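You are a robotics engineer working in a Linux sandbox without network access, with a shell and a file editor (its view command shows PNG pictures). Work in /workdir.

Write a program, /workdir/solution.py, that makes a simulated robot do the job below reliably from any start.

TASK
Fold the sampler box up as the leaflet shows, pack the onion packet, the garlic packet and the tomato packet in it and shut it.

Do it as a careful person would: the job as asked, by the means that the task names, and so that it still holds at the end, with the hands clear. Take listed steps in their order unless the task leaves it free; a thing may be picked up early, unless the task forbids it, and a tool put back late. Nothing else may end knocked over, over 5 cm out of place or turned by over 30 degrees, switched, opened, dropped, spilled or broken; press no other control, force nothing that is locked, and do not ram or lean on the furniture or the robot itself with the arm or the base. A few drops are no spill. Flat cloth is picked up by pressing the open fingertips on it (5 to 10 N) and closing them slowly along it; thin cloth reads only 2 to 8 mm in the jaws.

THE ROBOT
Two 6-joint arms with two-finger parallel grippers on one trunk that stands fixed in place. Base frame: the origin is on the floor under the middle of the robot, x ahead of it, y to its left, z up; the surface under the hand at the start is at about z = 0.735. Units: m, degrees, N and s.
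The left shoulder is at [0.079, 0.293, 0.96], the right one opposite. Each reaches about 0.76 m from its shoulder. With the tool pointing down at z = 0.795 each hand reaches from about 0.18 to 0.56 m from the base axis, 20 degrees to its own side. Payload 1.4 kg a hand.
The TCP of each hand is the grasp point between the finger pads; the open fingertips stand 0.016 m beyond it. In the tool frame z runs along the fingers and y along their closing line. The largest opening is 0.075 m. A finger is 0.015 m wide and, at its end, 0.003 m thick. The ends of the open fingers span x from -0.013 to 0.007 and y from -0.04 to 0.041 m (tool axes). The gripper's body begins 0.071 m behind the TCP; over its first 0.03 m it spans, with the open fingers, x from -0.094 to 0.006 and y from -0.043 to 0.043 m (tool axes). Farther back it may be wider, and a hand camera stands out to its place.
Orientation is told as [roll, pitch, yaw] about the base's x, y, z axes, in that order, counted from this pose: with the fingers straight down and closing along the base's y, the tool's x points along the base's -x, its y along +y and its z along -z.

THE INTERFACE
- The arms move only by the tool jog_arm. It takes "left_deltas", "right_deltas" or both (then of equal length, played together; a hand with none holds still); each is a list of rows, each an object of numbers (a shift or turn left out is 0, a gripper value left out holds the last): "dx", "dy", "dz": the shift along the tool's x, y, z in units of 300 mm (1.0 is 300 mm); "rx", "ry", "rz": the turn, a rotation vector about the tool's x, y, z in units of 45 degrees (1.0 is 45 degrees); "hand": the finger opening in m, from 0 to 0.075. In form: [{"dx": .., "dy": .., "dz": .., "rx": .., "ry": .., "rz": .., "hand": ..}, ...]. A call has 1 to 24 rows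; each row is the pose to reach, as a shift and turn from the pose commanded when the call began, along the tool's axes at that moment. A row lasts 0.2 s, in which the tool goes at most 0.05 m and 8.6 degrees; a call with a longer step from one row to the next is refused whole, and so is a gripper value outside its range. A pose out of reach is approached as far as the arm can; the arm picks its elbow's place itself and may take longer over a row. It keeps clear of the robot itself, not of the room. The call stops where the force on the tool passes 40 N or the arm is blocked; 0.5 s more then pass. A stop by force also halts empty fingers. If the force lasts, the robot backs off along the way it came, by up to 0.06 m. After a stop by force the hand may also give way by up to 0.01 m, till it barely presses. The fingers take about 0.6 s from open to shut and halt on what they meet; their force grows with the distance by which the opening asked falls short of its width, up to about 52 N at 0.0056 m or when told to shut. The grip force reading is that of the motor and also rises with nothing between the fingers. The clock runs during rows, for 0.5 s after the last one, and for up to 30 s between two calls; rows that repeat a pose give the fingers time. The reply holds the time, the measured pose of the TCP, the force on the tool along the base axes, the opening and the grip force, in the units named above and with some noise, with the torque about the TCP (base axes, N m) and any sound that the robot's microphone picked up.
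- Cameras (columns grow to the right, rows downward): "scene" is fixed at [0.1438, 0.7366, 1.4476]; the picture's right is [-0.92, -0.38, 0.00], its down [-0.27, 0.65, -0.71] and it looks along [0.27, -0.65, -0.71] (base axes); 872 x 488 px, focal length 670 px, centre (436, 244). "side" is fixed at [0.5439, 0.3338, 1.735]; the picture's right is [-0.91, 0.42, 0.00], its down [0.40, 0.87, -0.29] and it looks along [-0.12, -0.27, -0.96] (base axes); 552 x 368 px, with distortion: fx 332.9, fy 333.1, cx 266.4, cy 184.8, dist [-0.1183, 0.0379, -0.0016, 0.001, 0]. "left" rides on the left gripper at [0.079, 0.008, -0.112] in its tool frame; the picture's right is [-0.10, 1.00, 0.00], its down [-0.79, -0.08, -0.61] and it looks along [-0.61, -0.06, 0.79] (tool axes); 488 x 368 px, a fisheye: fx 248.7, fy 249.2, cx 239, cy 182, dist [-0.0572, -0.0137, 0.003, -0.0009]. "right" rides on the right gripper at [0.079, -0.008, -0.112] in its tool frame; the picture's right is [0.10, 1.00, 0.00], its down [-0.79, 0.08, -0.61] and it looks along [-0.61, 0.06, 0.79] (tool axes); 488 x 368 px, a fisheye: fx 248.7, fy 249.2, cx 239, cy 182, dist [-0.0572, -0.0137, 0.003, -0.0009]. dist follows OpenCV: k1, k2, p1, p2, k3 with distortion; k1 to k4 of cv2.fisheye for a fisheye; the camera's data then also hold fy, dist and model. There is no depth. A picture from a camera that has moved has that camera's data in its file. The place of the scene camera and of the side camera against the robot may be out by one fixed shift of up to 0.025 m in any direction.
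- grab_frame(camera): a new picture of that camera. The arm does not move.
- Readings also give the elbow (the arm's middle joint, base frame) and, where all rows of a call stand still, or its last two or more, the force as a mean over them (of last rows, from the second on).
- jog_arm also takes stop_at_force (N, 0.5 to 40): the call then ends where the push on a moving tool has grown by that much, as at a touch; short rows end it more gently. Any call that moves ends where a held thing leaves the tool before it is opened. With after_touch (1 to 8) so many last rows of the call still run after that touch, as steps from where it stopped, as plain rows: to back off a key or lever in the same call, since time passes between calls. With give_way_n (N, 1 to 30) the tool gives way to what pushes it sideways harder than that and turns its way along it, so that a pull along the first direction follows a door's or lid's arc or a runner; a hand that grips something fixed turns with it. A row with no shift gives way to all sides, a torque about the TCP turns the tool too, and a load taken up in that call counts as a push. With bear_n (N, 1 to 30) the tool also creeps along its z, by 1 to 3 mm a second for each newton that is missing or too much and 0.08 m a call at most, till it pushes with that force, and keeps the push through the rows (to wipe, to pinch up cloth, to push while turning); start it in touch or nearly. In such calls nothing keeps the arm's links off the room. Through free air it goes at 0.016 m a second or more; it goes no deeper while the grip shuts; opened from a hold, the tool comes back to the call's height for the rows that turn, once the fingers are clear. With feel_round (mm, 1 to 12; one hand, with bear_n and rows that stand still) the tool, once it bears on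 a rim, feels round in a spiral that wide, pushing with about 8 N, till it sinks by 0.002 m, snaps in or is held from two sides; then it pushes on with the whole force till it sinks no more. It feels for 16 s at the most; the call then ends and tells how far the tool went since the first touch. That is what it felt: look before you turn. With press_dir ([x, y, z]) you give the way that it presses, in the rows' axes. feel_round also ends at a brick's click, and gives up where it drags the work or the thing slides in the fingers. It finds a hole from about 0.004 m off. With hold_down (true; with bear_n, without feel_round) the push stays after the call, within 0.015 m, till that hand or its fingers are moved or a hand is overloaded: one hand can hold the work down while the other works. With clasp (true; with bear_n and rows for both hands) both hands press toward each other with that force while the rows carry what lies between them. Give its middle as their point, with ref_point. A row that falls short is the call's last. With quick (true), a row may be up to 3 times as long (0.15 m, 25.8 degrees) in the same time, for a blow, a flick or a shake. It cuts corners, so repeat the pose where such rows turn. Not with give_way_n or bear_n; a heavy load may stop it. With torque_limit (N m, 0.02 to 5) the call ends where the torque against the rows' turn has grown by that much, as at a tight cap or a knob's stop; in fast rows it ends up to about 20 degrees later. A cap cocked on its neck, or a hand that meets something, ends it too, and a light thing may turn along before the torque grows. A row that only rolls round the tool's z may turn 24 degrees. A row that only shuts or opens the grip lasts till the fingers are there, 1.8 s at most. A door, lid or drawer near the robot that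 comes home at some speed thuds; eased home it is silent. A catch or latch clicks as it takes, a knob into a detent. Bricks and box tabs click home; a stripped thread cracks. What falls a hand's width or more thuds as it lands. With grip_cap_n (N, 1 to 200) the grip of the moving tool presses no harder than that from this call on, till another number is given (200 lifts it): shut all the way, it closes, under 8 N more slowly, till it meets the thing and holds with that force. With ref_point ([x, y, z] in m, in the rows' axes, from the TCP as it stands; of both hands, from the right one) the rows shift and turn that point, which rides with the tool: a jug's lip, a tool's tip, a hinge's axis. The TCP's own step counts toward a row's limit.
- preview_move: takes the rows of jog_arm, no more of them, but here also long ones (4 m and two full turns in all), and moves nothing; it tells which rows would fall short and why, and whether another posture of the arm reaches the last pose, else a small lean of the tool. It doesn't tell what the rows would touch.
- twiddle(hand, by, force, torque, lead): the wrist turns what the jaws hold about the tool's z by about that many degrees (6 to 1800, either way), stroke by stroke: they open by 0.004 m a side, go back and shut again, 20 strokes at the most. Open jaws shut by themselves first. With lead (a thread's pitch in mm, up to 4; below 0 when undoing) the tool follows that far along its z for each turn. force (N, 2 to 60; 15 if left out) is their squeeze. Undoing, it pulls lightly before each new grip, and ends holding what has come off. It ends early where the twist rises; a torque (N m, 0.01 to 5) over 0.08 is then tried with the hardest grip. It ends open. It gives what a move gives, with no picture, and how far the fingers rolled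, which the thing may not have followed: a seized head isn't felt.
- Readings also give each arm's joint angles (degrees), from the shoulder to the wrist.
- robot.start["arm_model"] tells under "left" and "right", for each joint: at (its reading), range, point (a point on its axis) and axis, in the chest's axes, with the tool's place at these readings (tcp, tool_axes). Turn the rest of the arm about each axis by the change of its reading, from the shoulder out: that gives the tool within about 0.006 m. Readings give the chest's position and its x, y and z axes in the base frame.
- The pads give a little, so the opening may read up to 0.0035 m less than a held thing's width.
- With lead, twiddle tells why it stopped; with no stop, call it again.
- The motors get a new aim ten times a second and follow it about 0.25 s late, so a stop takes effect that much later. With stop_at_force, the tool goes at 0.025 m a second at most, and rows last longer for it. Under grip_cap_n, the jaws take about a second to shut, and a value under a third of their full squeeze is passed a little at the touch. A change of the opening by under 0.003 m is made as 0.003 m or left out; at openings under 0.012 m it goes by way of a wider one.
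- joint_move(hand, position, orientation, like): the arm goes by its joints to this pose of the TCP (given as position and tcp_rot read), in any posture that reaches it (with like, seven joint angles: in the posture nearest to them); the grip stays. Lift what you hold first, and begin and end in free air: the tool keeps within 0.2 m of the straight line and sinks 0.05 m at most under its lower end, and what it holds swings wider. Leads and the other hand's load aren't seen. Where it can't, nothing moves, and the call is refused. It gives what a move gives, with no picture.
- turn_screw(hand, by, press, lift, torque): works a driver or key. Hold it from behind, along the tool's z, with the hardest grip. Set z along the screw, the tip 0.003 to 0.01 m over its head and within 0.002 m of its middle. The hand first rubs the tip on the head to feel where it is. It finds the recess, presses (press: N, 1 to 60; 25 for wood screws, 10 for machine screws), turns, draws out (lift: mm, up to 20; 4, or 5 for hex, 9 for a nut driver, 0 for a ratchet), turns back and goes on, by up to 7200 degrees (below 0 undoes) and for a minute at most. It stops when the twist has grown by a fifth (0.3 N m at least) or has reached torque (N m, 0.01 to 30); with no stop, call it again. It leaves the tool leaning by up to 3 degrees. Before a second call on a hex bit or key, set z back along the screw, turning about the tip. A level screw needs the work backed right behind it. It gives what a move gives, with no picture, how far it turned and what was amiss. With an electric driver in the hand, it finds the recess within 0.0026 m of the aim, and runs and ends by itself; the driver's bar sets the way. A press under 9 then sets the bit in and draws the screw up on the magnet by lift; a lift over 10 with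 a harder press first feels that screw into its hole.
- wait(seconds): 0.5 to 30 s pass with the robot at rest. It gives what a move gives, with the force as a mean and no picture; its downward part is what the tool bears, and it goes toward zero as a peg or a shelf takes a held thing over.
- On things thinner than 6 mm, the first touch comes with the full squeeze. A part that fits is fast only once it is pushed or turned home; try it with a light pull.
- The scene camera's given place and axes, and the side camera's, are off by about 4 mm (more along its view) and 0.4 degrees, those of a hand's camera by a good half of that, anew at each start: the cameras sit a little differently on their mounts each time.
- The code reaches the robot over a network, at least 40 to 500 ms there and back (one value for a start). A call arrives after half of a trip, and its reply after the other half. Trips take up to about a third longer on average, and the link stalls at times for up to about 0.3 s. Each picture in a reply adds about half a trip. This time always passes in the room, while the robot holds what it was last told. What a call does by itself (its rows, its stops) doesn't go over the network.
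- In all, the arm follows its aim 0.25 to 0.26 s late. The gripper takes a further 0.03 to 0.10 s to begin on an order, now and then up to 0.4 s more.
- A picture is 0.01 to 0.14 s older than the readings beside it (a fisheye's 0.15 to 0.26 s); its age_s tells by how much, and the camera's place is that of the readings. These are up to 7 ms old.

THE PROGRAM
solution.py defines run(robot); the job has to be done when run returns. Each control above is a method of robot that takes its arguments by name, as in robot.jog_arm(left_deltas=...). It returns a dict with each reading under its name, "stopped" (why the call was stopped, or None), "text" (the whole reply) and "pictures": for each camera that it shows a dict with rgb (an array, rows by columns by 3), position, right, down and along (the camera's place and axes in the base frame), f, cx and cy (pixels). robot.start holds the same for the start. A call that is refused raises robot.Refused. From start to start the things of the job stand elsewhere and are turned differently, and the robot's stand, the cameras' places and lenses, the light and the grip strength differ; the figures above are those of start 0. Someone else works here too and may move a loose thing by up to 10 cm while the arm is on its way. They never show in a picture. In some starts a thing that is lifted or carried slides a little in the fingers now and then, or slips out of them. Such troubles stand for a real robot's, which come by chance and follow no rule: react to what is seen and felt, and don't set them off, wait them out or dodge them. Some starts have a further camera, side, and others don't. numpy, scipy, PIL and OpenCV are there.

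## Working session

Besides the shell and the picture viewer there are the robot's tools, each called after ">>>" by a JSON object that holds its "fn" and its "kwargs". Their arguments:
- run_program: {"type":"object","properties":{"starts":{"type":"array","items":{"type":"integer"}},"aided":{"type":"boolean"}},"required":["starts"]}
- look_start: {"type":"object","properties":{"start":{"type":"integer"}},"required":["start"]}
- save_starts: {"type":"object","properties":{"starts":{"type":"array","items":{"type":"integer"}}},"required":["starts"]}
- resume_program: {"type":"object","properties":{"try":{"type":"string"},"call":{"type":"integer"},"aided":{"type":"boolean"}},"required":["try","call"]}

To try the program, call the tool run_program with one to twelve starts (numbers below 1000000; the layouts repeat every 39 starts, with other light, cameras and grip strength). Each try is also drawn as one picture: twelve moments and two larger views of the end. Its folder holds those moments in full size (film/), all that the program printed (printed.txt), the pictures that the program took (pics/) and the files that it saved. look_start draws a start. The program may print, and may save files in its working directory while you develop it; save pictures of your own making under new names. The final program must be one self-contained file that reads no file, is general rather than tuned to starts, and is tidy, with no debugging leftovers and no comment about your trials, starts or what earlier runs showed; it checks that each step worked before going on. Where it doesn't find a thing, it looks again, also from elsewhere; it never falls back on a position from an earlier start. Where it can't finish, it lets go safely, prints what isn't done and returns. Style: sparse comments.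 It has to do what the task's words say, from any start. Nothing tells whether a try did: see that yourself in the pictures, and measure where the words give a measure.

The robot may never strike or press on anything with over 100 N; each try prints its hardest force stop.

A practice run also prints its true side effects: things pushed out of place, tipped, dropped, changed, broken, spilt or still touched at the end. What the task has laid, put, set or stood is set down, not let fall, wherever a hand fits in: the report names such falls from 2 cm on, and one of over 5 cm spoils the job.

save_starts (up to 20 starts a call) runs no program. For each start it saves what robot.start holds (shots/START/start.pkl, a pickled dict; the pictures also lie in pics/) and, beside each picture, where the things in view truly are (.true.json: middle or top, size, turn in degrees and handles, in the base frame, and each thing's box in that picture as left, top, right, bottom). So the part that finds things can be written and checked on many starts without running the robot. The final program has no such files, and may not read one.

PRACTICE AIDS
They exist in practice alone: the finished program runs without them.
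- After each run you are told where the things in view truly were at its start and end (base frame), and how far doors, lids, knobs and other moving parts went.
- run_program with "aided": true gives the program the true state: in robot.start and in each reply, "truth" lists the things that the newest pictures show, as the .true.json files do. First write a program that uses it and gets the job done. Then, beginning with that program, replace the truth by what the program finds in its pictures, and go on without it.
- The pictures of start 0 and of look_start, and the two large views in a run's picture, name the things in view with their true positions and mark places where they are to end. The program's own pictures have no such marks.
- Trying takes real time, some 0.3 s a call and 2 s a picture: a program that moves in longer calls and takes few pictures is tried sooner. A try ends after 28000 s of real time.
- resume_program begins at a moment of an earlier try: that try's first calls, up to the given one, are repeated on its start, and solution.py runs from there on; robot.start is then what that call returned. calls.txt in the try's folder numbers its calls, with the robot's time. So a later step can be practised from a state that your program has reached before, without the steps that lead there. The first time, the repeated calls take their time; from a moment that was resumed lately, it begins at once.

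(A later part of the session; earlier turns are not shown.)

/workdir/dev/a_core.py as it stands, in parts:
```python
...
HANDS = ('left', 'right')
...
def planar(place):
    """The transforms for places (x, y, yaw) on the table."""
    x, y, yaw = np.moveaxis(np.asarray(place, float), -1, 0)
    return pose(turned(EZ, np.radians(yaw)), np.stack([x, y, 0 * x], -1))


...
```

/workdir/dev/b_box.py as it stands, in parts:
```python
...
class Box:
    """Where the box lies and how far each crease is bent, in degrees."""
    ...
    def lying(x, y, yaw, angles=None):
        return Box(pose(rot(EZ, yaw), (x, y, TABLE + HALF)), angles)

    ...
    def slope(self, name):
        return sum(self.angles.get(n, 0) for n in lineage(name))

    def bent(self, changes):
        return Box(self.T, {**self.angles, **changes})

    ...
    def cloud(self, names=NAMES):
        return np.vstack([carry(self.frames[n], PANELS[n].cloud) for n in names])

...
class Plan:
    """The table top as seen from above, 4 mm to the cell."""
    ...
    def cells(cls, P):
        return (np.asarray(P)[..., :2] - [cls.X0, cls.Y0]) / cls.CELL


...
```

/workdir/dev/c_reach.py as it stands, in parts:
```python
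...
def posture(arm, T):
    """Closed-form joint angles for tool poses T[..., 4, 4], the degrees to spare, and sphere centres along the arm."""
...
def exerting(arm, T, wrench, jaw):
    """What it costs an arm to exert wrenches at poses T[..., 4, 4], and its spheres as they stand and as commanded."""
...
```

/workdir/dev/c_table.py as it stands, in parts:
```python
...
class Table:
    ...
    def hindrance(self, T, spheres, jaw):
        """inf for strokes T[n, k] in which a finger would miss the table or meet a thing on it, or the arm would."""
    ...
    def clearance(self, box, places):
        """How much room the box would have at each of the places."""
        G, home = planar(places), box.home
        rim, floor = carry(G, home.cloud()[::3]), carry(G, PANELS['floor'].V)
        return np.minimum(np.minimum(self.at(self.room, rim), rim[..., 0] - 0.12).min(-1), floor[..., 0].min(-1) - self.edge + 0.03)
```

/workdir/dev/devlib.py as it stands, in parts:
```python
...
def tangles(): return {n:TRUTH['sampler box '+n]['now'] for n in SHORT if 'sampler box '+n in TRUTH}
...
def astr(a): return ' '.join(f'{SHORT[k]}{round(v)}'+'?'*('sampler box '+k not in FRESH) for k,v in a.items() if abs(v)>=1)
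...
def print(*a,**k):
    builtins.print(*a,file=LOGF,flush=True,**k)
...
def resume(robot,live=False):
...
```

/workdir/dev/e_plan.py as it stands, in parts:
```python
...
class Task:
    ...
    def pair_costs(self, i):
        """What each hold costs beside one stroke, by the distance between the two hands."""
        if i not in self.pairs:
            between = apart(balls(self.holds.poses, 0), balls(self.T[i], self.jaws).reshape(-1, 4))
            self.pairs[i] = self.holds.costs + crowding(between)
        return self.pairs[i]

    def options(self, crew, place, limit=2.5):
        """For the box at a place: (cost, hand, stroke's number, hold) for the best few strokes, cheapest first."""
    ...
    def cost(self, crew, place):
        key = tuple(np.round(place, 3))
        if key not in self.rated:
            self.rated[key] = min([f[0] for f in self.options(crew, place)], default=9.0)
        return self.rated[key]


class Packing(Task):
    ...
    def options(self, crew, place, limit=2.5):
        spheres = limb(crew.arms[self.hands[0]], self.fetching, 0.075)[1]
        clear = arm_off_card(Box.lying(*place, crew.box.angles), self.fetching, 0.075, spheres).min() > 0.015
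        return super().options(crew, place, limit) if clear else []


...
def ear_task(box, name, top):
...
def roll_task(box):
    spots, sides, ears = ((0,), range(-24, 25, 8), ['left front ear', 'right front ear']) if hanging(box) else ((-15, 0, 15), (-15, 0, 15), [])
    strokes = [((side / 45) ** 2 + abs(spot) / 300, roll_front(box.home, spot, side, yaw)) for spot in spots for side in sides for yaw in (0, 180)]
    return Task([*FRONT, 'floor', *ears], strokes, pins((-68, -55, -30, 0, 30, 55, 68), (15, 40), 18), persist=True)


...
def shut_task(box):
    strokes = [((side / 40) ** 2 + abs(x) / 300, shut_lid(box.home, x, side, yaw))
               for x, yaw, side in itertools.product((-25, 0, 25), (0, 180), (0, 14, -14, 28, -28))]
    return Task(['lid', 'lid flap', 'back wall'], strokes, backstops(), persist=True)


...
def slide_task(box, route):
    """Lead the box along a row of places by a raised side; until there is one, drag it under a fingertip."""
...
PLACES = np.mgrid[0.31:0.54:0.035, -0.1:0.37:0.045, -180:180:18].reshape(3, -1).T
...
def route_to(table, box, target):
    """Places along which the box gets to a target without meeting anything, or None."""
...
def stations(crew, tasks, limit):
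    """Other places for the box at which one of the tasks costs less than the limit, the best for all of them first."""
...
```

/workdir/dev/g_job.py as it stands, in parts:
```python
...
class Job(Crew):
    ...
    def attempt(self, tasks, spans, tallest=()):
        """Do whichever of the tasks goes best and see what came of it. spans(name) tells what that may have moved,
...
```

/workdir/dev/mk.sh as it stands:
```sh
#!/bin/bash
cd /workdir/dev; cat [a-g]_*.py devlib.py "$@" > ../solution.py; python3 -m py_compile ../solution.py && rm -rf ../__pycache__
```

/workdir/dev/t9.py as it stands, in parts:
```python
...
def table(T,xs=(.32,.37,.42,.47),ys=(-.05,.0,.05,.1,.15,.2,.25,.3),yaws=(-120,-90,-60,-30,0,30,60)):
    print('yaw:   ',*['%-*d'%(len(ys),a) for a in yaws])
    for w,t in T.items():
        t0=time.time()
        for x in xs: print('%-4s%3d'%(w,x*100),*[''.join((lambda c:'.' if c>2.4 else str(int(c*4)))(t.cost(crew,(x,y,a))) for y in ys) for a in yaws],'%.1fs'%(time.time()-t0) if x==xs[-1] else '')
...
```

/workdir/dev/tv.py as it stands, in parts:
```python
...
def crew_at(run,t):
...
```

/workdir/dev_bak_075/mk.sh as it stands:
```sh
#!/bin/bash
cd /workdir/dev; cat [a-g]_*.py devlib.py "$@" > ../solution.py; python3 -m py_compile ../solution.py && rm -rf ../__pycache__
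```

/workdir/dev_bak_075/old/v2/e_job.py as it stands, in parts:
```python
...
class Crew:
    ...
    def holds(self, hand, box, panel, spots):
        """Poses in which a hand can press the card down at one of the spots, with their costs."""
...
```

```bash
cd /workdir/dev; cat > t41.py <<'E'
from tv import *
I=lambda v:','.join(str(int(round(x))) for x in v)
def dbg(c,task):
    print('strokes',len(task.strokes),'holds',task.strokes and task.holds and len(task.holds.poses),'now',task.cost(c,c.box.place),'edge',c.table.edge,'clear',c.table.clearance(c.box,c.box.place[None]))
    n=0
    for place in stations(c,[task],2.4):
        route=route_to(c.table,c.box,place)
        print(I(place*[1e3,1e3,1]),round(task.cost(c,place),2),route is not None and [round(slide_task(c.box,route[:k]).cost(c,c.box.place),2) for k in (9,7,5,3)]);n+=1
        if n>5: break
if __name__=='__main__':
    c,L=crew_at('088_start18',425);print({k:round(v) for k,v in c.box.angles.items()});dbg(c,ear_task(c.box,'left back ear',170))
    c,L=crew_at('088_start27',1105);print({k:round(v) for k,v in c.box.angles.items()});dbg(c,roll_task(c.box))
E
python3 t41.py; cat c_reach.py
```

```text
{'front wall': 0, 'wall top': 0, 'inner wall': 0, 'back wall': 0, 'lid': 0, 'lid flap': 0, 'left side': 80, 'left front ear': 69, 'left back ear': 0, 'left lid wing': 0, 'right side': 82, 'right front ear': 68, 'right back ear': 69, 'right lid wing': 0}
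strokes 23 holds 1585 now 9.0 edge 0.126 clear [0.]
345,260,-54 0.1 False
345,215,-54 0.09 False
345,305,-54 0.3 False
345,170,-54 0.09 False
345,125,-54 0.09 False
380,260,-36 0.09 False
{'front wall': 41, 'wall top': 32, 'inner wall': 0, 'back wall': 0, 'lid': 0, 'lid flap': 0, 'left side': 74, 'left front ear': 68, 'left back ear': 69, 'left lid wing': 0, 'right side': 74, 'right front ear': 68, 'right back ear': 68, 'right lid wing': 0}
strokes 10 holds 822 now 9.0 edge 0.258 clear [0.]
380,305,162 2.13 False


# ---------------------------------------------------------------- reach and clearance

WRIST, HEEL = mm(-43.7, 0, -166.5), mm(-83, 0, -82)
BODY = np.array([(-18, 22, -88, 28), (-18, -22, -88, 28), (-70, 22, -88, 30), (-70, -22, -88, 30), (-44, 0, -118, 36),
                 (-44, 0, -160, 38), (8, 0, -128, 16), (34, 0, -126, 15), (58, 0, -124, 15), (85, 0, -122, 23)]) / 1000
FINGER = np.array([(0, 2, 8, 9), (-8, 3, -9, 16), (-19, 7, -33, 24), (-16, 12, -58, 24), (-58, 12, -56, 27)]) / 1000
HAND = np.vstack([BODY, FINGER, FINGER * [1, -1, 1, 1]])
ARM_RADII = np.array([45, 45, 50, 42, 42, 42, 47, 45, 44]) / 1000
STAND_FRONT, STAND_TOP = 0.162, 0.9


@lru_cache(maxsize=256)
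def skin(jaw, finger=0):
    """Points on one finger (1 or -1, by its side in y) or on both, in tool axes."""
    z = np.r_[16:-14:-2.0, -14:-67:-4.0]
    back, thick = np.interp(z, [-60, -42, 16], [-94, -55, -6]), np.interp(z, [-65, -15, 16], [25, 8, 3])
    return np.vstack([np.c_[7 + (back - 7) * u, s * (500 * jaw + thick * v), z]
                      for s in ([finger] if finger else [-1, 1]) for u, v in ((0, 0), (0, 1), (0.5, 1), (1, 1), (1, 0))]) / 1000


def balls(T, jaw):
    """The hand at poses T[..., 4, 4] as spheres (x, y, z, radius)."""
    spread = np.multiply.outer(jaw, np.outer([0] * 10 + [0.5] * 5 + [-0.5] * 5, EY))
    centres = carry(T, HAND[:, :3] + spread)
    return np.concatenate([centres, np.broadcast_to(HAND[:, 3:], centres.shape[:-1] + (1,))], -1)


def posture(arm, T):
    """Closed-form joint angles for tool poses T[..., 4, 4], the degrees to spare, and sphere centres along the arm."""
    side = 1 if arm.name == 'right' else -1
    X, Z, W = T[..., :3, 0], T[..., :3, 2], T[..., :3, 3] + T[..., :3, :3] @ WRIST
    foot = np.array([*arm.points[0, :2], arm.points[1, 2]])
    azimuth = np.arctan2(W[..., 1] - foot[1], W[..., 0] - foot[0])
    u = np.stack([np.cos(azimuth), np.sin(azimuth), 0 * azimuth], -1)

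    def towards(angle):
        return u * np.sin(angle)[..., None] + EZ * np.cos(angle)[..., None]
    pitch = np.arctan2((Z * u).sum(-1), Z[..., 2]) % (2 * np.pi)
    swing = np.arccos(np.clip(side * (Z * np.cross(EZ, u)).sum(-1), -1, 1))
    n = towards(pitch - np.pi / 2)
    roll = side * np.arctan2(-(np.cross(n, X) * Z).sum(-1), -(n * X).sum(-1))
    S, K = foot + 0.02 * u, W - 0.0739 * towards(pitch)
    r, h = ((K - S) * u).sum(-1), (K - S)[..., 2]
    a, b = 0.264, 0.2522
    cos = (r * r + h * h - a * a - b * b) / (2 * a * b)
    bend = np.arccos(np.clip(cos, -1, 1))
    lift = np.arctan2(r, h) - np.arctan2(b * np.sin(bend), a + b * np.cos(bend))
    elbow = bend + np.radians(13.76)
    q = np.stack([side * azimuth, lift, elbow, pitch - lift - elbow, swing, roll], -1)
    spare = np.degrees(np.minimum(q - arm.limits[:, 0], arm.limits[:, 1] - q).min(-1))
    spare = np.minimum(spare, np.degrees(bend) - 22 - 100 * np.maximum(cos - 1, 0))
    spare = np.minimum(spare, 68 - np.abs(np.degrees(swing) - 90))
    E = S + a * towards(lift)
    chain = [S + (E - S) * k / 3 for k in (1, 2, 3)] + [E + (K - E) * k / 4 for k in (1, 2, 3, 4)] + [W, W + 0.05 * n]
    return q, spare, np.stack(chain, -2)


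def limb(arm, T, jaw):
    """Degrees to spare, and spheres that cover the arm and its hand, for poses T[..., 4, 4]."""
    _, spare, chain = posture(arm, T)
    links = np.concatenate([chain, np.broadcast_to(ARM_RADII[:, None], chain.shape[:-1] + (1,))], -1)
    spheres = np.concatenate([links, balls(T, jaw)], -2)
    stand = (np.maximum(spheres[..., 0] - STAND_FRONT, spheres[..., 2] - STAND_TOP) - spheres[..., 3])[..., 6:].min(-1)
    return np.minimum(spare, 4 + 800 * stand), spheres


def exerting(arm, T, wrench, jaw):
    """What it costs an arm to exert wrenches at poses T[..., 4, 4], and its spheres as they stand and as commanded."""
    q, (spare, spheres) = posture(arm, T)[0], limb(arm, T, jaw)
    yielding, share = arm.bearable(q, wrench)
    left, asked = limb(arm, arm.fk(q + yielding), jaw)
    cramped = np.maximum(0.3 - np.linalg.norm(T[..., :2, 3] - arm.points[0, :2], axis=-1), 0) * np.linalg.norm(wrench, axis=-1) / 2
    cost = np.maximum(1 - spare / 25, 0) ** 2 + 2 * (1 - share) + cramped ** 2
    return np.where((spare > 4) & (left > 3), cost, np.inf), np.stack([spheres, asked], -3)


def apart(A, B):
    """Least distance between two sets of spheres."""
    a, b = A[..., :3], B[..., :3]
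    square = (a * a).sum(-1)[..., :, None] + (b * b).sum(-1)[..., None, :] - 2 * a @ np.swapaxes(b, -1, -2)
    return (np.sqrt(np.maximum(square, 0)) - A[..., :, None, 3] - B[..., None, :, 3]).min((-1, -2))


def off_card(box, P, radii=0, skip=()):
    """Least distance of points P[..., n, 3] from the box's panels."""
    best = np.full(P.shape[:-2], 1.0)
    for name in NAMES:
        if name not in skip:
            F = box.frames[name]
            local = (P - F[:3, 3]) @ F[:3, :3]
            d = np.hypot(np.maximum(PANELS[name].outside(local), 0), local[..., 2]) - HALF - radii
            best = np.minimum(best, d.min(-1))
    return best


def hand_off_card(box, T, jaw, skip=(), touch=()):
    """Clearance of a hand from the card. The fingers may meet the panels in `touch`, nothing counts against `skip`."""
    fingers = off_card(box, carry(T, skin(jaw)), 0.001, (*skip, *touch))
    return np.minimum(fingers, off_card(box, carry(T, BODY[:, :3]), BODY[:, 3], skip))


def arm_off_card(box, T, jaw, spheres):
    return np.minimum(hand_off_card(box, T, jaw), off_card(box, spheres[..., 4:9, :3], spheres[..., 4:9, 3]))
```

```bash
cd /workdir/dev; cat c_table.py; cat > t42.py <<'E'
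from t41 import *
import cv2
def draw(c,places,name):
    t=c.table;im=np.dstack([255-90*t.taken.astype(np.uint8)-90*t.tall.astype(np.uint8)]*3).copy()
    im=cv2.resize(im,None,fx=2,fy=2,interpolation=0)
    for k,p in enumerate(places):
        P=Box.lying(*p,c.box.angles).cloud()
        for r,cc in zip(*t.cell(P)): cv2.circle(im,(int(cc*2),int(r*2)),1,[(0,0,255),(255,0,0),(0,150,0)][k%3],-1)
    cv2.imwrite(name,im)
E
```

```text
# ---------------------------------------------------------------- the table and the packets

PACKETS = {'onion': 2, 'garlic': 1, 'tomato': 0}
TRAY_TOP = TABLE + 0.006


def packet_print(name, yaw, cell, flipped):
    """What a packet shows from above in red, green and blue: its label and some of its rings, and nothing round them."""
    n = int(0.056 / cell)
    x, y = np.tensordot(rot(EZ, -yaw)[:2, :2], np.mgrid[-n:n + 1, -n:n + 1] * cell * 1000, 1)
    rings = [(0, 11, -29)] if flipped else [(0, -11.4, 2.5), (0, 11.8, -6.6), (1, -13.2, -19.5)]
    parts = [(ink, np.hypot(x - a, y - b) - 11.2) for ink, a, b in rings]
    parts.append((PACKETS[name], np.maximum(np.abs(x) - 21, np.abs(y - 24) - 10 + flipped)))
    inks = np.zeros(x.shape + (3,), np.float32)
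    for ink, beyond in parts:
        inks[..., ink] += np.clip(0.5 - beyond / 4, 0, 1)
    return (1.6 * inks - 0.6 * ((np.abs(x) < 27) & (np.abs(y) < 44))[..., None]).astype(np.float32) / inks.sum()


def find_packet(cams, name, around, radius, cell=0.002, height=TRAY_TOP):
    """The pose of a packet's underside, with x across it, and how well the pictures match it (1 at best)."""
    n = int((radius + 0.056) / cell)
    grid = np.mgrid[-n:n + 1, -n:n + 1, 0:1].reshape(3, 2 * n + 1, -1).transpose(1, 2, 0) * cell + [*around[:2], height + 0.014]
    views = [cam.sample(grid, cam.inks()) for cam in cams]
    seen = np.maximum(sum(valid * 1.0 for valid, _ in views), 1)
    inks = (sum(inks * valid[..., None] for valid, inks in views) / seen[..., None]).astype(np.float32)

    def match(yaw, flipped):
        _, score, _, (j, i) = cv2.minMaxLoc(cv2.matchTemplate(inks, packet_print(name, yaw, cell, flipped), cv2.TM_CCORR))
        return score * (0.8 if flipped else 1), yaw, flipped, i + int(0.056 / cell), j + int(0.056 / cell)
    _, yaw, flipped, _, _ = max(match(yaw, flipped) for yaw in range(-180, 180, 12) for flipped in (0, 1))
    score, yaw, _, i, j = max(match(yaw + turn, flipped) for turn in range(-8, 9, 2))
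    return pose(rot(EZ, yaw), (*grid[i, j, :2], height)), score


def straddle(packet, others):
    """The shift across a packet and the opening at which neither finger comes down on another packet."""
    outline = np.mgrid[-26:27:4, -44:45:4, 0:1].reshape(3, -1).T / 1000
    P = np.vstack([carry(inv(packet) @ T, outline) for T in others] + [[EX, -EX]])
    beside = P[np.abs(P[:, 1]) < 0.02, 0]
    right, left = (np.clip((x[x > 0].min() - 0.03) / 2, 0.001, 0.0105) for x in (beside, -beside))
    return packet[:3, 0] * (right - left) / 2, 0.052 + right + left


def covering(T, V):
    """The cells of the plan that a convex outline V covers under a transform."""
    cells = np.zeros(Plan.X.shape, np.uint8)
    return cv2.fillConvexPoly(cells, np.int32(Plan.cells(carry(T, V))[:, ::-1] * 16), 1, shift=4) > 0


def tray_under(packets):
    return np.any([covering(T, SQUARE * mm(60, 68, 0)) for T in packets], 0)


def map_table(cams, box, packets):
    """Lines that most views agree on give the table's near edge and the foot of what stands at its back."""
    slopes = []
    for cam in cams:
        valid, light = cam.sample(Plan.POINTS, cam.layers()[1])
        slope = np.abs([cv2.Sobel(light, -1, 0, 1), cv2.Sobel(light, -1, 1, 0)]) / 8
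        slopes.append(np.ma.array(np.minimum(slope, 0.06), mask=[cv2.erode(np.uint8(valid), None) == 0] * 2))
    across, along = np.ma.median(np.ma.array(slopes), 0).filled(0.06)
    tray = tray_under(packets)
    known = cv2.dilate(np.uint8(tray | np.any([covering(box.frames[n], PANELS[n].V) for n in NAMES], 0)), np.ones((9, 9))) > 0
    line = np.ma.array(cv2.GaussianBlur(across, (1, 5), 1), mask=known)
    line = np.min([np.ma.median(line[:, (Plan.Y[0] > a) & (Plan.Y[0] < b)], 1).filled(1) for a, b in ((-0.3, 0.1), (0.1, 0.45), (0.47, 0.64))], 0)
    xs = Plan.X[:, 0]
    edge = max([0.13, *xs[(line > 0.012) & (xs < 0.42)]]) - 0.004
    busy = (cv2.GaussianBlur(np.hypot(across, along), (0, 0), 2) > 0.022) & ~known & (Plan.X > 0.52) & (np.abs(Plan.Y - 0.16) < 0.46)
    _, labels, stats, _ = cv2.connectedComponentsWithStats(np.uint8(busy))
    return Table(edge, tray, np.maximum.accumulate(busy & (stats[labels, cv2.CC_STAT_AREA] > 250), 0))


class Table:
    """What else stands on the table: distances from anything at all, and from anything tall."""

    def __init__(self, edge, tray, tall):
        self.edge, self.tray, self.tall, self.taken = edge, tray, tall, tall
        self.add(tray)

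    def add(self, cells):
        self.taken = self.taken | cells
        self.room, self.headroom = (cv2.distanceTransform(np.uint8(~m), cv2.DIST_L2, 5) * Plan.CELL for m in (self.taken, self.tall))

    @staticmethod
    def at(grid, P):
        i, j = np.moveaxis(np.clip(Plan.cells(P).round().astype(int), 0, np.array(grid.shape) - 1), -1, 0)
        return grid[i, j]

    def hindrance(self, T, spheres, jaw):
        """inf for strokes T[n, k] in which a finger would miss the table or meet a thing on it, or the arm would."""
        tips = carry(T, TIP + np.multiply.outer(jaw, [EY / 2, -EY / 2]))
        bad = (tips[..., 2] < TABLE + 0.008) & (tips[..., 0] < self.edge + 0.015)
        bad |= (tips[..., 2] < TABLE + 0.035) & (self.at(self.room, tips) < 0.012)
        body = spheres[..., 9:19, :]
        height = body[..., 2] - body[..., 3] - TABLE
        low = (height < 0.012) | ((height < 0.04) & (self.at(self.room, body) < body[..., 3] + 0.005))
        return np.where(bad.any((1, 2)) | low.any((1, 2)) | (self.overhead(spheres).min(1) < 0), np.inf, 0)

    def overhead(self, spheres):
        return (self.at(self.headroom, spheres) - spheres[..., 3] + 0.15 * (spheres[..., 2] - TABLE) - 0.01).min(-1)

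    def clearance(self, box, places):
        """How much room the box would have at each of the places."""
        G, home = planar(places), box.home
        rim, floor = carry(G, home.cloud()[::3]), carry(G, PANELS['floor'].V)
        return np.minimum(np.minimum(self.at(self.room, rim), rim[..., 0] - 0.12).min(-1), floor[..., 0].min(-1) - self.edge + 0.03)
```

```bash
cd /workdir/dev; cat > t42.py <<'E'
from t41 import *
import cv2
def draw(c,places):
    t=c.table;im=np.dstack([255-90*t.taken.astype(np.uint8)-90*t.tall.astype(np.uint8)]*3).copy()
    for k,p in enumerate(places):
        for r,cc in Plan.cells(Box.lying(*p,c.box.angles).cloud()): cv2.circle(im,(int(cc),int(r)),0,[(0,0,255),(255,0,0),(0,150,0)][k%3],-1)
    r=int(Plan.cells(np.array([t.edge,0,0]))[0]);im[max(r,0)]=(0,200,200)
    return im[::-1,::-1]
if __name__=='__main__':
    ims=[]
    for run,t in zip(sys.argv[1::2],sys.argv[2::2]):
        c,L=crew_at(run,float(t));ims.append(draw(c,[c.box.place]))
    cv2.imwrite('/workdir/pics/r.png',np.hstack(ims))
E
python3 t42.py 088_start18 425 088_start27 1105 088_start39 3400; grep -n "class Plan" -A14 b_box.py
```

```text
288:class Plan:
289-    """The table top as seen from above, 4 mm to the cell."""
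290-    CELL, X0, Y0 = 0.004, -0.05, -0.75
291-    X, Y = np.meshgrid(X0 + CELL * np.arange(260), Y0 + CELL * np.arange(400), indexing='ij')
292-    POINTS = np.stack([X, Y, 0 * X + TABLE], -1)
293-
294-    @classmethod
295-    def cells(cls, P):
296-        return (np.asarray(P)[..., :2] - [cls.X0, cls.Y0]) / cls.CELL
297-
298-
299-def locate(cams, box, yaws, radius):
300-    """Coarse search for the card's outline within a radius of where the box is thought to be."""
301-    maps = []
302-    for cam in cams:
```

View /workdir/pics/r.png

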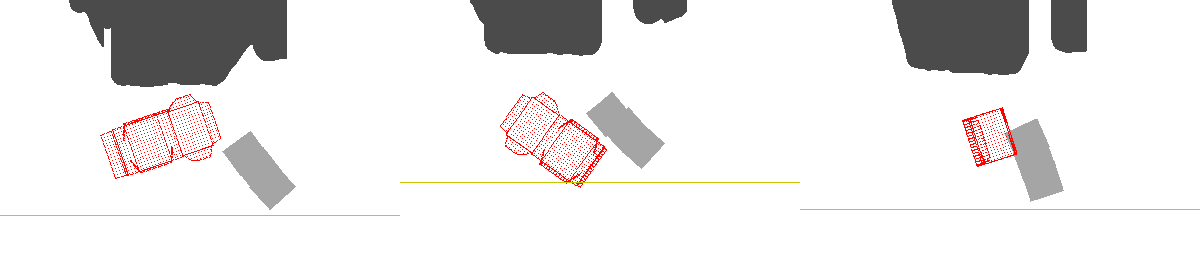

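```bash
cd /workdir/dev; cat > t43.py <<'E'
from t41 import *
np.set_printoptions(precision=2,suppress=True,linewidth=200)
c,L=crew_at('088_start27',1105)
for ang in ({},{'left side':82,'right side':82}):
    box=c.box.bent(ang);task=roll_task(box);print(len(task.strokes),task.costs,len(task.holds.poses),task.holds.costs.min())
    P=PLACES[c.table.clearance(box,PLACES)>.022];P=P[::3];cs=np.array([task.cost(c,p) for p in P]);print(len(P),[(I(P[i]*[1e3,1e3,1]),round(cs[i],2)) for i in np.argsort(cs)[:6]])
    print([round(task.pair_costs(i).min(),2) for i in range(len(task.strokes))])
E
python3 t43.py; grep -B1 -A1 "LS[0-9]*/" ../runs/088_start27/log.txt | grep "=" | head -30 | cut -c1-90
```

```text
10 [0.17 0.05 0.16 0.11 0.17 0.14 0.11 0.16 0.05 0.19] 822 0.0
63 [('345,260,-90', np.float64(9.0)), ('380,170,-54', np.float64(9.0)), ('380,215,-72', np.float64(9.0)), ('380,215,-18', np.float64(9.0)), ('380,215,36', np.float64(9.0)), ('380,260,-54', np.float64(9.0))]
[np.float64(0.22), np.float64(0.24), np.float64(0.24), np.float64(0.23), np.float64(0.24), np.float64(0.23), np.float64(0.24), np.float64(0.24), np.float64(0.23), np.float64(0.23)]
10 [0.2  0.05 0.16 0.11 0.13 0.09 0.11 0.16 0.05 0.21] 778 0.0
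63 [('345,260,-90', np.float64(9.0)), ('380,170,-54', np.float64(9.0)), ('380,215,-72', np.float64(9.0)), ('380,215,-18', np.float64(9.0)), ('380,215,36', np.float64(9.0)), ('380,260,-54', np.float64(9.0))]
[np.float64(0.31), np.float64(0.31), np.float64(0.32), np.float64(0.32), np.float64(0.31), np.float64(0.32), np.float64(0.31), np.float64(0.32), np.float64(0.32), np.float64(0.3)]
  = LS7/7 | off:  | 411,301,-97 err -2,14,1 tilt 0 cpu 1.9
  = LS22/23 | off:  | 411,293,-96 err -2,14,0 tilt 0 cpu 1.9
  = LS38/39 | off:  | 411,273,-96 err -2,13,1 tilt 0 cpu 1.7
  = LS80/79 | off:  | 411,273,-96 err -2,13,1 tilt 0 cpu 1.7
  = LS76/75 LF54/54 | off:  | 395,342,-179 err 2,12,1 tilt 0 cpu 2.5
  = LS75/74 LF68/69 | off:  | 395,342,-179 err -1,11,1 tilt 0 cpu 2.1
  = LS80/78 LB69/70 | off:  | 422,253,-73 err 0,13,1 tilt 0 cpu 2.6
  = LS72/71 RS74/74 F41/43 T32/31 | off:  | 380,166,-36 err 5,8,1 tilt 0 cpu 6.2
  = LS74/71 RS74/74 F41/43 T32/31 | off:  | 380,166,-36 err 4,9,1 tilt 0 cpu 9.9
  = LS73/71 RS74/74 F41/43 T32/31 | off:  | 380,166,-36 err 5,8,1 tilt 0 cpu 9.7
  = LS73/71 RS74/74 F42/43 T31/31 | off:  | 380,166,-36 err 4,9,1 tilt 0 cpu 9.6
  = LS73/71 RS73/74 F41/43 T31/31 | off:  | 380,166,-36 err 4,8,1 tilt 0 cpu 10.7
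  = LS74/71 RS73/74 F42/43 T31/31 | off:  | 380,166,-36 err 4,8,1 tilt 0 cpu 10.6
  = LS73/71 RS73/74 F42/43 T31/31 | off:  | 380,166,-36 err 4,9,1 tilt 0 cpu 10.9
  = LS74/71 RS74/74 F42/43 T31/31 | off:  | 380,166,-36 err 4,9,1 tilt 0 cpu 9.6
  = LS74/71 RS73/74 F42/43 T31/31 | off:  | 380,166,-36 err 4,9,1 tilt 0 cpu 10.1
  = LS74/71 RS73/74 F42/43 T31/31 | off:  | 380,166,-36 err 4,9,1 tilt 0 cpu 10.2
  = LS73/71 RS73/74 F42/43 T31/31 | off:  | 380,166,-36 err 4,9,1 tilt 0 cpu 10.1
  = LS74/71 RS73/74 F42/43 T31/31 | off:  | 380,166,-36 err 4,9,1 tilt 0 cpu 9.2
  = LS74/71 RS73/74 F42/43 T31/31 | off:  | 380,166,-36 err 4,9,1 tilt 0 cpu 9.5
  = LS73/71 RS73/74 F42/43 T31/31 | off:  | 380,166,-36 err 4,9,1 tilt 0 cpu 8.8
  = LS73/71 RS73/74 F41/43 T32/31 | off:  | 380,166,-36 err 4,8,1 tilt 0 cpu 9.0
  = LS74/71 RS73/74 F41/43 T32/31 | off:  | 380,166,-36 err 4,8,1 tilt 0 cpu 9.1
  = LS74/71 RS73/74 F42/43 T31/31 | off:  | 380,166,-36 err 4,8,1 tilt 0 cpu 9.1
  = LS73/71 RS73/74 F42/43 T31/31 | off:  | 380,166,-36 err 4,9,1 tilt 0 cpu 10.2
  = LS74/71 RS73/74 F41/43 T31/31 | off:  | 380,166,-36 err 4,9,1 tilt 0 cpu 9.2
  = LS73/71 RS74/74 F42/43 T31/31 | off:  | 380,166,-36 err 4,9,1 tilt 0 cpu 8.3
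  = LS74/71 RS73/74 F41/43 T32/31 | off:  | 380,166,-36 err 4,9,1 tilt 0 cpu 9.5
  = LS74/71 RS74/74 F42/43 T31/31 | off:  | 380,166,-36 err 4,8,1 tilt 0 cpu 9.0
  = LS74/71 RS73/74 F41/43 T31/31 | off:  | 380,166,-36 err 4,9,1 tilt 0 cpu 8.8
```

```bash
cd /workdir/dev; cat > t44.py <<'E'
from t41 import *
np.set_printoptions(precision=1,suppress=True,linewidth=200)
def parts(c,task,place):
    G=planar(place);o=[]
    for hand in HANDS:
        arm,T=c.arms[hand],G@task.T
        sp=posture(arm,T)[1];wrench=(task.wrench.reshape(-1,3)@G[:3,:3].T).reshape(len(T),-1,6)
        costs,spheres=exerting(arm,T,wrench,task.jaws);hin=c.table.hindrance(T,spheres[:,:,0],task.jaws)
        k=np.argmin(np.minimum(costs.max(1),50)-sp.min(1)/100);o.append('%s sp%s c%s h%s'%(hand[0],I(sp[k]),np.minimum(costs[k],9),hin[k]))
    return o
if __name__=='__main__':
  c,L=crew_at('088_start27',1105);task=roll_task(c.box)
  P=PLACES[c.table.clearance(c.box,PLACES)>.022];n=0
  for p in P:
    G=planar(p)
    best=min(exerting(a,G@task.T,(task.wrench.reshape(-1,3)@G[:3,:3].T).reshape(len(task.T),-1,6),task.jaws)[0].max(1).min() for a in c.arms.values())
    if best<1.5 and n<14: n+=1;print(I(p*[1e3,1e3,1]),round(best,2),round(min([f[0] for f in task.options(c,p,9)],default=9),2),*parts(c,task,p))
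E
python3 t44.py
```

```text
380,170,-36 0.53 0.97 l sp38,54,38,48,47,47,47 c[0. 0. 9. 0. 0. 0. 0.] h0.0 r sp30,7,30,17,18,13,19 c[0.  0.5 0.1 0.1 0.1 0.2 0.2] h0.0
380,215,-18 0.0 9 l sp28,55,38,55,55,55,54 c[0. 0. 0. 0. 0. 0. 0.] h0.0 r sp13,-31,13,-18,-14,-26,-12 c[0.2 9.  0.2 9.  9.  9.  9. ] h0.0
380,215,0 0.24 9 l sp13,54,28,54,53,52,53 c[0.2 0.  0.  0.  0.  0.  0. ] h0.0 r sp-14,-27,-14,-5,-4,-16,-4 c[9. 9. 9. 9. 9. 9. 9.] h0.0
380,260,-18 0.0 9 l sp35,56,38,51,50,50,50 c[0. 0. 0. 0. 0. 0. 0.] h0.0 r sp17,-63,17,-54,-53,-58,-52 c[0.1 9.  0.1 9.  9.  9.  9. ] h0.0
380,260,0 0.03 9 l sp21,55,36,49,48,48,48 c[0. 0. 0. 0. 0. 0. 0.] h0.0 r sp-10,-58,-10,-48,-48,-53,-47 c[9. 9. 9. 9. 9. 9. 9.] h0.0
380,305,-18 0.0 9 l sp39,54,39,48,47,47,47 c[0. 0. 0. 0. 0. 0. 0.] h0.0 r sp19,-98,19,-88,-88,-94,-87 c[0.1 9.  0.1 9.  9.  9.  9. ] h0.0
380,305,0 0.0 9 l sp28,51,38,45,45,44,44 c[0. 0. 0. 0. 0. 0. 0.] h0.0 r sp-6,-92,-6,-82,-81,-87,-81 c[9. 9. 9. 9. 9. 9. 9.] h0.0
380,305,18 0.28 9 l sp12,54,27,52,51,50,50 c[0.3 0.  0.  0.  0.  0.  0. ] h0.0 r sp-31,-93,-31,-84,-83,-87,-82 c[9. 9. 9. 9. 9. 9. 9.] h0.0
380,305,162 0.36 2.13 l sp10,54,25,52,51,51,51 c[0.4 0.  0.  0.  0.  0.  0. ] h0.0 r sp-483,-227,-472,-218,-216,-209,-216 c[9. 9. 9. 9. 9. 9. 9.] h0.0
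380,350,-180 0.05 9 l sp19,55,34,50,49,48,49 c[0.1 0.  0.  0.  0.  0.  0. ] h0.0 r sp-502,-253,-491,-244,-242,-236,-242 c[9. 9. 9. 9. 9. 9. 9.] h0.0
380,350,-18 0.0 9 l sp39,52,39,46,46,46,45 c[0. 0. 0. 0. 0. 0. 0.] h0.0 r sp22,-136,22,-126,-126,-132,-125 c[0. 9. 0. 9. 9. 9. 9.] h0.0
380,350,0 0.0 9 l sp34,50,38,44,43,43,43 c[0. 0. 0. 0. 0. 0. 0.] h0.0 r sp-3,-129,-3,-119,-118,-124,-118 c[9. 9. 9. 9. 9. 9. 9.] h0.0
380,350,18 0.06 9 l sp19,56,34,50,49,48,49 c[0.1 0.  0.  0.  0.  0.  0. ] h0.0 r sp-28,-129,-28,-120,-119,-123,-118 c[9. 9. 9. 9. 9. 9. 9.] h0.0
415,215,-72 0.7 9 l sp30,51,20,50,49,51,49 c[0.1 0.  0.7 0.  0.  0.  0. ] h0.0 r sp-22,-42,-22,-33,-32,-36,-31 c[9. 9. 9. 9. 9. 9. 9.] h0.0
```

```bash
cd /workdir/dev; sed -n '/^mark 2/,/^mark 3/p' ../runs/088_start39/log.txt | sed -n '22,200p' | cut -c1-130 | awk 'NR<=22 || NR>58' ; sed -n '/^mark 7/,$p' ../runs/088_start39/log.txt | head -30 | cut -c1-170
```

```text
  = T16/18 | off:  | 444,273,-54 err -13,7,0 tilt 0 cpu 2.0
> inner wall left z 21,4,-98 x -98,1,-21 hold None err -14,9,0 t 995.3 cpu 0.3
  = T19/20 | off:  | 450,279,-54 err -13,7,0 tilt 0 cpu 2.1
> inner wall left z 21,4,-98 x -98,1,-21 hold None err -15,9,1 t 1022.2 cpu 0.3
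! stopped in row 15 (left hand): the held thing left the tool LS78 RS85 LB68 RB67 LF65 RF68 T51 I18 t 1031.9
  = T24/24 | off:  | 458,290,-52 err -12,7,0 tilt 0 cpu 2.0
> inner wall left z 21,4,-98 x -98,1,-21 hold None err -14,9,1 t 1058.2 cpu 0.3
  = T56/48 | off: I0/12 | 467,300,-50 err -11,11,0 tilt 0 cpu 1.8
> left side left z 7,0,-100 x 0,-100,0 hold None err -13,9,-1 t 1096.1 cpu 0.3
  =  | off: T56/48 I0/12 | 421,166,-55 err -11,5,0 tilt 0 cpu 0.7
  slid 9 415,170,-54 -> 410,171,-55
> inner wall right z -42,31,-85 x -91,-14,40 hold -45,-15,2 err -11,10,-1 t 1127.5 cpu 0.3
! the right hand missed its grip LS78 RS85 LB68 RB67 LF65 RF68 T37 I7 t 1139.1
  = LS81/78 RS89/85 F-3/0 T47/37 | off: I0/7 | 421,167,-55 err -12,7,0 tilt 0 cpu 5.9
> inner wall right z -42,31,-85 x -91,-14,40 hold -45,-15,2 err -14,7,0 t 1173.0 cpu 0.3
! the right hand missed its grip LS78 RS85 LB68 RB67 LF65 RF68 T37 I7 t 1184.5
  = LS81/78 RS89/85 F-3/0 T46/37 | off: I0/7 | 420,168,-55 err -10,10,-1 tilt 0 cpu 5.6
> left side left z -2,0,-100 x 0,-100,0 hold None err -7,12,-1 t 1221.8 cpu 0.3
  =  | off: T46/37 I0/8 | 359,207,-37 err -10,8,0 tilt 0 cpu 0.6
  slid 9 345,215,-36 -> 349,215,-37
> inner wall right z 0,34,-94 x -100,0,0 hold 0,12,2 err -12,6,-1 t 1250.1 cpu 0.3
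! the right hand missed its grip LS78 RS86 LB68 RB67 LF64 RF68 T37 I7 t 1261.5
  share 0.68 2 381,212,-1 391,211,0
> inner wall right z 42,31,-85 x -91,14,-40 hold 0,12,2 err -10,1,-1 t 1737.2 cpu 0.3
! the right hand missed its grip LS78 RS86 LB68 RB67 LF64 RF67 T37 I7 t 1749.0
  = LS77/78 RS85/86 F2/0 T39/38 | off: I0/8 | 385,216,0 err -10,5,-1 tilt 0 cpu 5.7
> left side left z 7,0,-100 x 0,100,0 hold None err -8,8,-1 t 1790.2 cpu 0.3
  =  | off: I0/8 | 400,209,36 err -10,5,0 tilt 0 cpu 0.7
  slid 9 380,215,36 -> 390,214,36
> inner wall right z 42,31,-85 x -91,14,-40 hold 0,12,5 err -10,4,0 t 1819.5 cpu 0.5
! the right hand missed its grip LS78 RS85 LB68 RB67 LF64 RF67 T37 I7 t 1831.1
  = LS79/78 RS87/85 F1/0 T40/38 | off: I0/8 | 391,215,36 err -8,8,-1 tilt 0 cpu 5.8
> left side left z -5,0,-100 x 0,100,0 hold None err -11,16,-1 t 1870.1 cpu 0.3
  =  | off: I0/8 | 415,219,-53 err -10,6,0 tilt 0 cpu 0.6
  slid 9 415,215,-54 -> 405,225,-53
> inner wall right z -42,31,-85 x -91,-14,40 hold -45,12,3 err -12,5,-1 t 1905.2 cpu 0.3
! the right hand missed its grip LS78 RS86 LB68 RB67 LF64 RF67 T37 I7 t 1916.4
  = LS80/78 RS86/86 F2/0 T40/37 | off: I0/7 | 416,220,-53 err -11,9,-1 tilt 0 cpu 5.5
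> left side left z -6,42,-90 x -3,-91,-42 hold None err -9,10,-1 t 1955.5 cpu 0.3
  =  | off: I0/8 | 353,172,-54 err -11,6,0 tilt 0 cpu 0.7
  slid 9 345,170,-54 -> 342,178,-54
> inner wall right z -42,31,-85 x -91,-14,40 hold 0,-15,2 err -12,12,-1 t 1986.1 cpu 0.4
! the right hand missed its grip LS78 RS85 LB68 RB67 LF64 RF67 T37 I7 t 1997.5
  = LS80/78 RS85/85 F1/-0 T41/37 | off: I0/8 | 348,178,-55 err -11,7,0 tilt 0 cpu 5.4
! the front wall will not stay up LS78 RS85 LB68 RB67 LF64 RF67 T37 I8 t 2018.4
> left side left z 7,0,-100 x 0,-100,0 hold None err -10,12,0 t 2038.0 cpu 0.3
  =  | off: I0/8 | 390,168,-53 err -11,6,-1 tilt 0 cpu 0.6
  slid 9 380,170,-54 -> 379,174,-54
> inner wall left z 21,-1,-98 x -98,0,-21 hold None err -10,11,-1 t 2065.6 cpu 0.3
  = T76/68 | off: I0/12 | 389,168,-53 err -11,7,-1 tilt 0 cpu 1.6
> inner wall right z -42,21,-88 x 91,10,-41 hold -45,12,3 err -10,13,-1 t 2103.7 cpu 0.3
  = LS68/68 RS74/74 F43/48 T37/34 | off:  | 389,169,-53 err -10,8,0 tilt 0 cpu 5.6
> left side left z 7,0,-100 x 0,-100,0 hold None err -9,12,0 t 2148.4 cpu 0.3
  =  | off: LS68/78 LF65/74 | 363,164,-19 err -8,1,0 tilt 0 cpu 0.6
  slid 9 345,170,-18 -> 355,165,-19
  share 0.73 2 355,169,-19 363,164,-19
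> inner wall right z 0,44,-90 x 100,0,0 hold -30,40,5 err -8,5,0 t 2178.2 cpu 0.3
   jaw 9.3/10.0 g9 e -1,-8,-6 F 0,1,19 x 0 lag 91 LS89 RS90 LF90 RF90 F90 T83 I97 heard: click, click
  = LS93/89 RS81/90 F83/89 T57/83 | off: LF65/90 RF68/90 I75/96 | 363,165,-19 err -15,8,-1 tilt 0 cpu 9.3
> inner wall left z 0,0,-100 x 0,100,0 hold None err -5,13,-1 t 2235.8 cpu 0.3
  =  | off:  | 363,165,-19 err -12,3,0 tilt 0 cpu 0.6
  = F91/89 T103/88 | off:  | 363,165,-19 err -12,2,0 tilt 0 cpu 4.8
mark 3 t 2257.0
mark 7 t 2984.3
> lid left z 0,-34,-94 x -100,0,0 hold 3,-79,31 err -14,6,0 t 2990.8 cpu 0.4
  = B53/51 L45/46 P49/51 | off: LW98/84 | 402,86,18 err -14,16,0 tilt 0 cpu 8.7
> lid left z 0,-71,-71 x -100,0,0 hold 3,-79,31 err -11,12,1 t 3053.1 cpu 0.3
  = B52/52 L50/51 P48/51 | off: LW98/84 | 408,72,20 err -11,1,0 tilt 0 cpu 9.2
> left side right z 0,42,-91 x 0,-91,-42 hold None err -15,2,0 t 3112.0 cpu 0.3
  share 0.71 6 378,132,19 390,129,19
  share 0.71 6 377,132,19 390,129,19
  =  | off: LW98/84 P48/64 | 390,129,19 err -13,3,0 tilt 0 cpu 1.3
  slid 9 380,125,18 -> 377,132,19
  share 0.66 2 378,143,20 390,129,19
> lid left z 0,-72,-69 x -100,0,0 hold 3,-79,31 err -12,14,1 t 3139.5 cpu 0.3
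  share 0.41 6 386,141,18 423,72,19
  = B47/52 L55/50 P60/64 | off: LW98/79 | 423,72,19 err -12,-1,1 tilt 0 cpu 17.1
> left side right z 0,42,-91 x 0,-91,-42 hold None err -14,0,0 t 3209.3 cpu 0.2
  =  | off: LW98/79 | 425,133,18 err -9,1,1 tilt 0 cpu 0.6
  slid 9 415,125,18 -> 416,134,19
  share 0.70 2 413,143,19 425,133,18
> lid left z 0,-72,-70 x -100,0,0 hold 3,-79,32 err -12,10,1 t 3240.8 cpu 0.5
  share 0.37 6 414,184,17 459,65,16
  = B53/51 L43/45 P61/64 | off: LW98/76 | 459,65,16 err -12,6,0 tilt 0 cpu 18.9
> lid left z 0,-71,-71 x -100,0,0 hold 28,-79,32 err -14,12,2 t 3311.7 cpu 0.4
  share 0.29 6 459,117,10 492,2,9
  = B52/52 L49/49 P62/64 | off: LW98/75 | 492,2,9 err -10,-1,0 tilt 0 cpu 19.2
  share 0.61 2 481,5,9 492,2,9
> lid left z 0,-71,-70 x -100,0,0 hold 28,-79,32 err -11,3,0 t 3383.7 cpu 0.3
  share 0.32 6 471,36,11 500,-76,0
  = B48/52 L52/49 P62/64 | off: LW98/75 | 500,-76,0 err -9,-5,0 tilt 0 cpu 19.3
! the lid will not stay shut LS89 RS89? LB88 RB87 LF90? RF90? F89? T86 I93 B52 L49 LW75 RW90 P64 t 3427.5
  share 0.66 2 489,-78,-2 500,-76,0
```

```bash
cd /workdir/dev; python3 thaw.py 088_start39 2984.3; cat > x2.py <<'E'
def main(robot):
    crew=resume(robot);VERBOSE[0]=2
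    for _ in range(2):
        crew.attempt([shut_task(crew.box)], lambda name: {'back wall': (22, 92), 'lid': (-6, 100), 'lid flap': (0, 100)}, {'back wall': 60, 'lid': 56})
        if crew.box.slope('lid')>171: break
    print(astr(tangles()))
E
./mk.sh x2.py st.py; sed -n '/^mark 4/,/^mark 6/p' ../runs/088_start39/log.txt | grep "=" | cut -c1-80; for s in 3 9 10 22 23 28; do echo "# $s"; sed -n '/^mark 7/,$p' ../runs/088_start$s/log.txt | cut -c1-110 | grep -v "^mark\|share"; done
```

```text
088_start39 call ['1983'] t 2984.3
  = LW16/15 | off:  | 362,166,-19 err -14,2,0 tilt 0 cpu 1.6
  = P8/10 | off:  | 358,158,-19 err -13,5,0 tilt 0 cpu 1.5
  = P36/38 | off:  | 358,156,-19 err -14,5,0 tilt 0 cpu 1.4
  = P65/64 | off:  | 359,158,-19 err -14,8,0 tilt 0 cpu 1.5
  = LW98/84 | off:  | 360,158,-19 err -13,6,0 tilt 0 cpu 1.6
  =  | off: LW98/84 | 364,165,17 err -12,8,0 tilt 0 cpu 0.7
  = RW2/0 | off: LW98/84 | 361,165,15 err -14,9,0 tilt 0 cpu 1.6
  = RW2/0 | off: LW98/84 | 354,165,14 err -13,10,0 tilt 0 cpu 1.7
  =  | off: LW98/84 | 400,160,36 err -11,5,0 tilt 0 cpu 0.7
  = RW4/3 | off: LW98/84 | 397,157,36 err -13,6,0 tilt 0 cpu 1.7
  = RW13/15 | off: LW98/84 | 386,151,35 err -12,7,0 tilt 0 cpu 1.6
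  = RW32/33 | off: LW98/83 | 381,138,39 err -11,6,0 tilt 0 cpu 1.6
  =  | off: LW98/83 | 394,120,19 err -13,6,0 tilt 0 cpu 0.7
  = RW92/92 | off: LW98/83 | 394,119,18 err -13,9,0 tilt 0 cpu 1.6
  = B26/25 L-1/-1 | off: LW98/83 | 395,119,18 err -12,2,0 tilt 0 cpu 4.4
  = B42/42 L1/1 | off: LW98/83 | 395,119,18 err -11,0,0 tilt 0 cpu 4.2
# 3
> left side left z -1,42,-91 x 0,-91,-42 hold None err 1,6,0 t 1706.2 cpu 0.3
  =  | off:  | 420,31,-161 err 4,7,0 tilt 0 cpu 0.7
  slid 9 415,35,-162 -> 424,38,-161
> lid right z -23,-33,-91 x 97,-8,-21 hold -3,-79,31 err 3,0,0 t 1733.7 cpu 0.3
  = B88/88 L88/95 P70/85 | off:  | 421,28,-161 err 2,7,0 tilt 0 cpu 9.6
! None LS91? RS90 LB90 RB90 LF90? RF90 F89? T88 I92 B88 L95 LW98 RW96 P85 t 1777.8
end LS91 RS90 LB90? RB90? LF90? RF90? F89 T88 I92 B88 L95 LW98? RW96 P85 | 421,28,736,-161,0
# 9
> left side left z 1,0,-100 x 0,100,0 hold None err -10,-6,0 t 2515.5 cpu 0.3
  =  | off:  | 323,83,-19 err -12,-2,0 tilt 0 cpu 0.7
  slid 9 310,80,-18 -> 311,81,-19
> lid left z 23,-33,-91 x -97,-8,-21 hold 2,-79,30 err -12,4,0 t 2554.4 cpu 0.3
  = B91/88 L88/95 P75/84 | off:  | 322,84,-19 err -12,-4,0 tilt 0 cpu 8.8
! None LS90 RS90 LB90 RB89? LF90 RF90? F89 T90 I90 B88 L95 LW97 RW88? P84 t 2611.1
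end LS90 RS90 LB90? RB89? LF90? RF90? F89 T90 I90 B88 L95 LW97 RW88? P84? | 322,84,736,-19,0
# 10
> left side left z 0,0,-100 x 0,100,0 hold None err 13,4,0 t 1686.5 cpu 0.3
  =  | off:  | 343,77,-18 err 7,6,0 tilt 0 cpu 0.6
  slid 9 345,80,-18 -> 350,83,-18
> lid left z 23,-33,-91 x -97,-8,-21 hold 2,-79,30 err 8,13,0 t 1716.9 cpu 0.3
  = B56/52 L47/48 P49/52 | off: RB95/89 | 333,41,-18 err 7,4,0 tilt 0 cpu 19.3
> lid left z 17,-71,-68 x -99,-12,-12 hold 3,-79,31 err 13,5,0 t 1792.2 cpu 0.3
  = B86/88 L90/95 P72/84 | off:  | 327,35,-15 err 8,0,0 tilt 0 cpu 8.3
! None LS91 RS90? LB90 RB89 LF90? RF90? F89 T89 I90 B88 L95 LW88 RW88 P84 t 1839.4
end LS91 RS90 LB90? RB89? LF90? RF90? F89 T89 I90 B88 L95 LW88 RW88? P84 | 327,35,736,-15,0
# 22
> left side left z -1,0,-100 x 0,100,0 hold None err 19,5,-1 t 1732.7 cpu 0.3
  =  | off:  | 478,169,0 err 16,6,0 tilt 0 cpu 0.7
  slid 9 485,170,0 -> 494,175,0
> lid left z 23,-33,-91 x -97,-8,-21 hold 3,-79,32 err 16,11,0 t 1759.9 cpu 0.4
  = B55/52 L46/48 P51/55 | off:  | 482,145,7 err 13,16,0 tilt 0 cpu 8.9
> lid left z 17,-70,-69 x -98,-12,-12 hold 3,-79,32 err 17,9,-1 t 1820.3 cpu 0.3
  = B88/88 L88/95 P71/84 | off:  | 487,147,11 err 18,8,0 tilt 0 cpu 9.5
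! None LS91 RS90? LB89 RB90 LF90 RF90? F89? T88 I91 B88 L95 LW95 RW88 P84 t 1861.6
end LS91 RS90 LB89? RB90? LF90? RF90? F89 T88 I91 B88 L95 LW95 RW88? P84 | 487,147,736,11,0
# 23
> lid left z 0,-34,-94 x -100,0,0 hold 3,-79,32 err -15,14,0 t 1887.8 cpu 0.5
  = B53/52 L47/48 P48/49 | off: RB97/89 | 402,124,15 err -7,8,0 tilt 0 cpu 19.1
> lid left z 0,-71,-70 x -100,0,0 hold 3,-79,31 err -10,9,1 t 1964.4 cpu 0.3
  = B54/52 L51/52 P46/49 | off: RB97/88 | 411,94,14 err -12,26,1 tilt 0 cpu 9.9
> lid left z 0,-73,-68 x -100,0,0 hold 3,-79,31 err -9,9,1 t 2029.6 cpu 0.3
  = B88/88 L88/95 P71/84 | off: RB97/90 | 417,98,14 err -6,7,1 tilt 0 cpu 9.1
! None LS91 RS90 LB90 RB90 LF90? RF90? F89 T89 I90 B88 L95 LW91 RW91? P84 t 2076.7
end LS91 RS90 LB90? RB90? LF90? RF90? F89 T89 I90 B88 L95 LW91 RW91? P84 | 417,98,736,14,0
# 28
> lid left z 23,-33,-91 x -97,-8,-21 hold 3,-79,31 err -1,8,0 t 1599.0 cpu 0.5
  = B86/86 L81/80 P72/92 | off: RB95/89 | 423,69,-2 err 0,3,0 tilt 0 cpu 9.6
> lid left z 0,-51,-86 x -100,0,0 hold 3,-79,31 err -1,2,0 t 1661.2 cpu 0.4
  = B88/88 L87/95 P73/84 | off: RB95/89 | 422,63,-3 err -1,2,0 tilt 0 cpu 9.3
! None LS90 RS90 LB90? RB89? LF90? RF90? F89 T88 I92 B88 L95 LW98 RW94 P84 t 1701.8
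end LS90 RS90 LB90? RB89? LF90? RF90? F89 T88 I92 B88 L95 LW98 RW94? P84 | 422,63,736,-3,0
```

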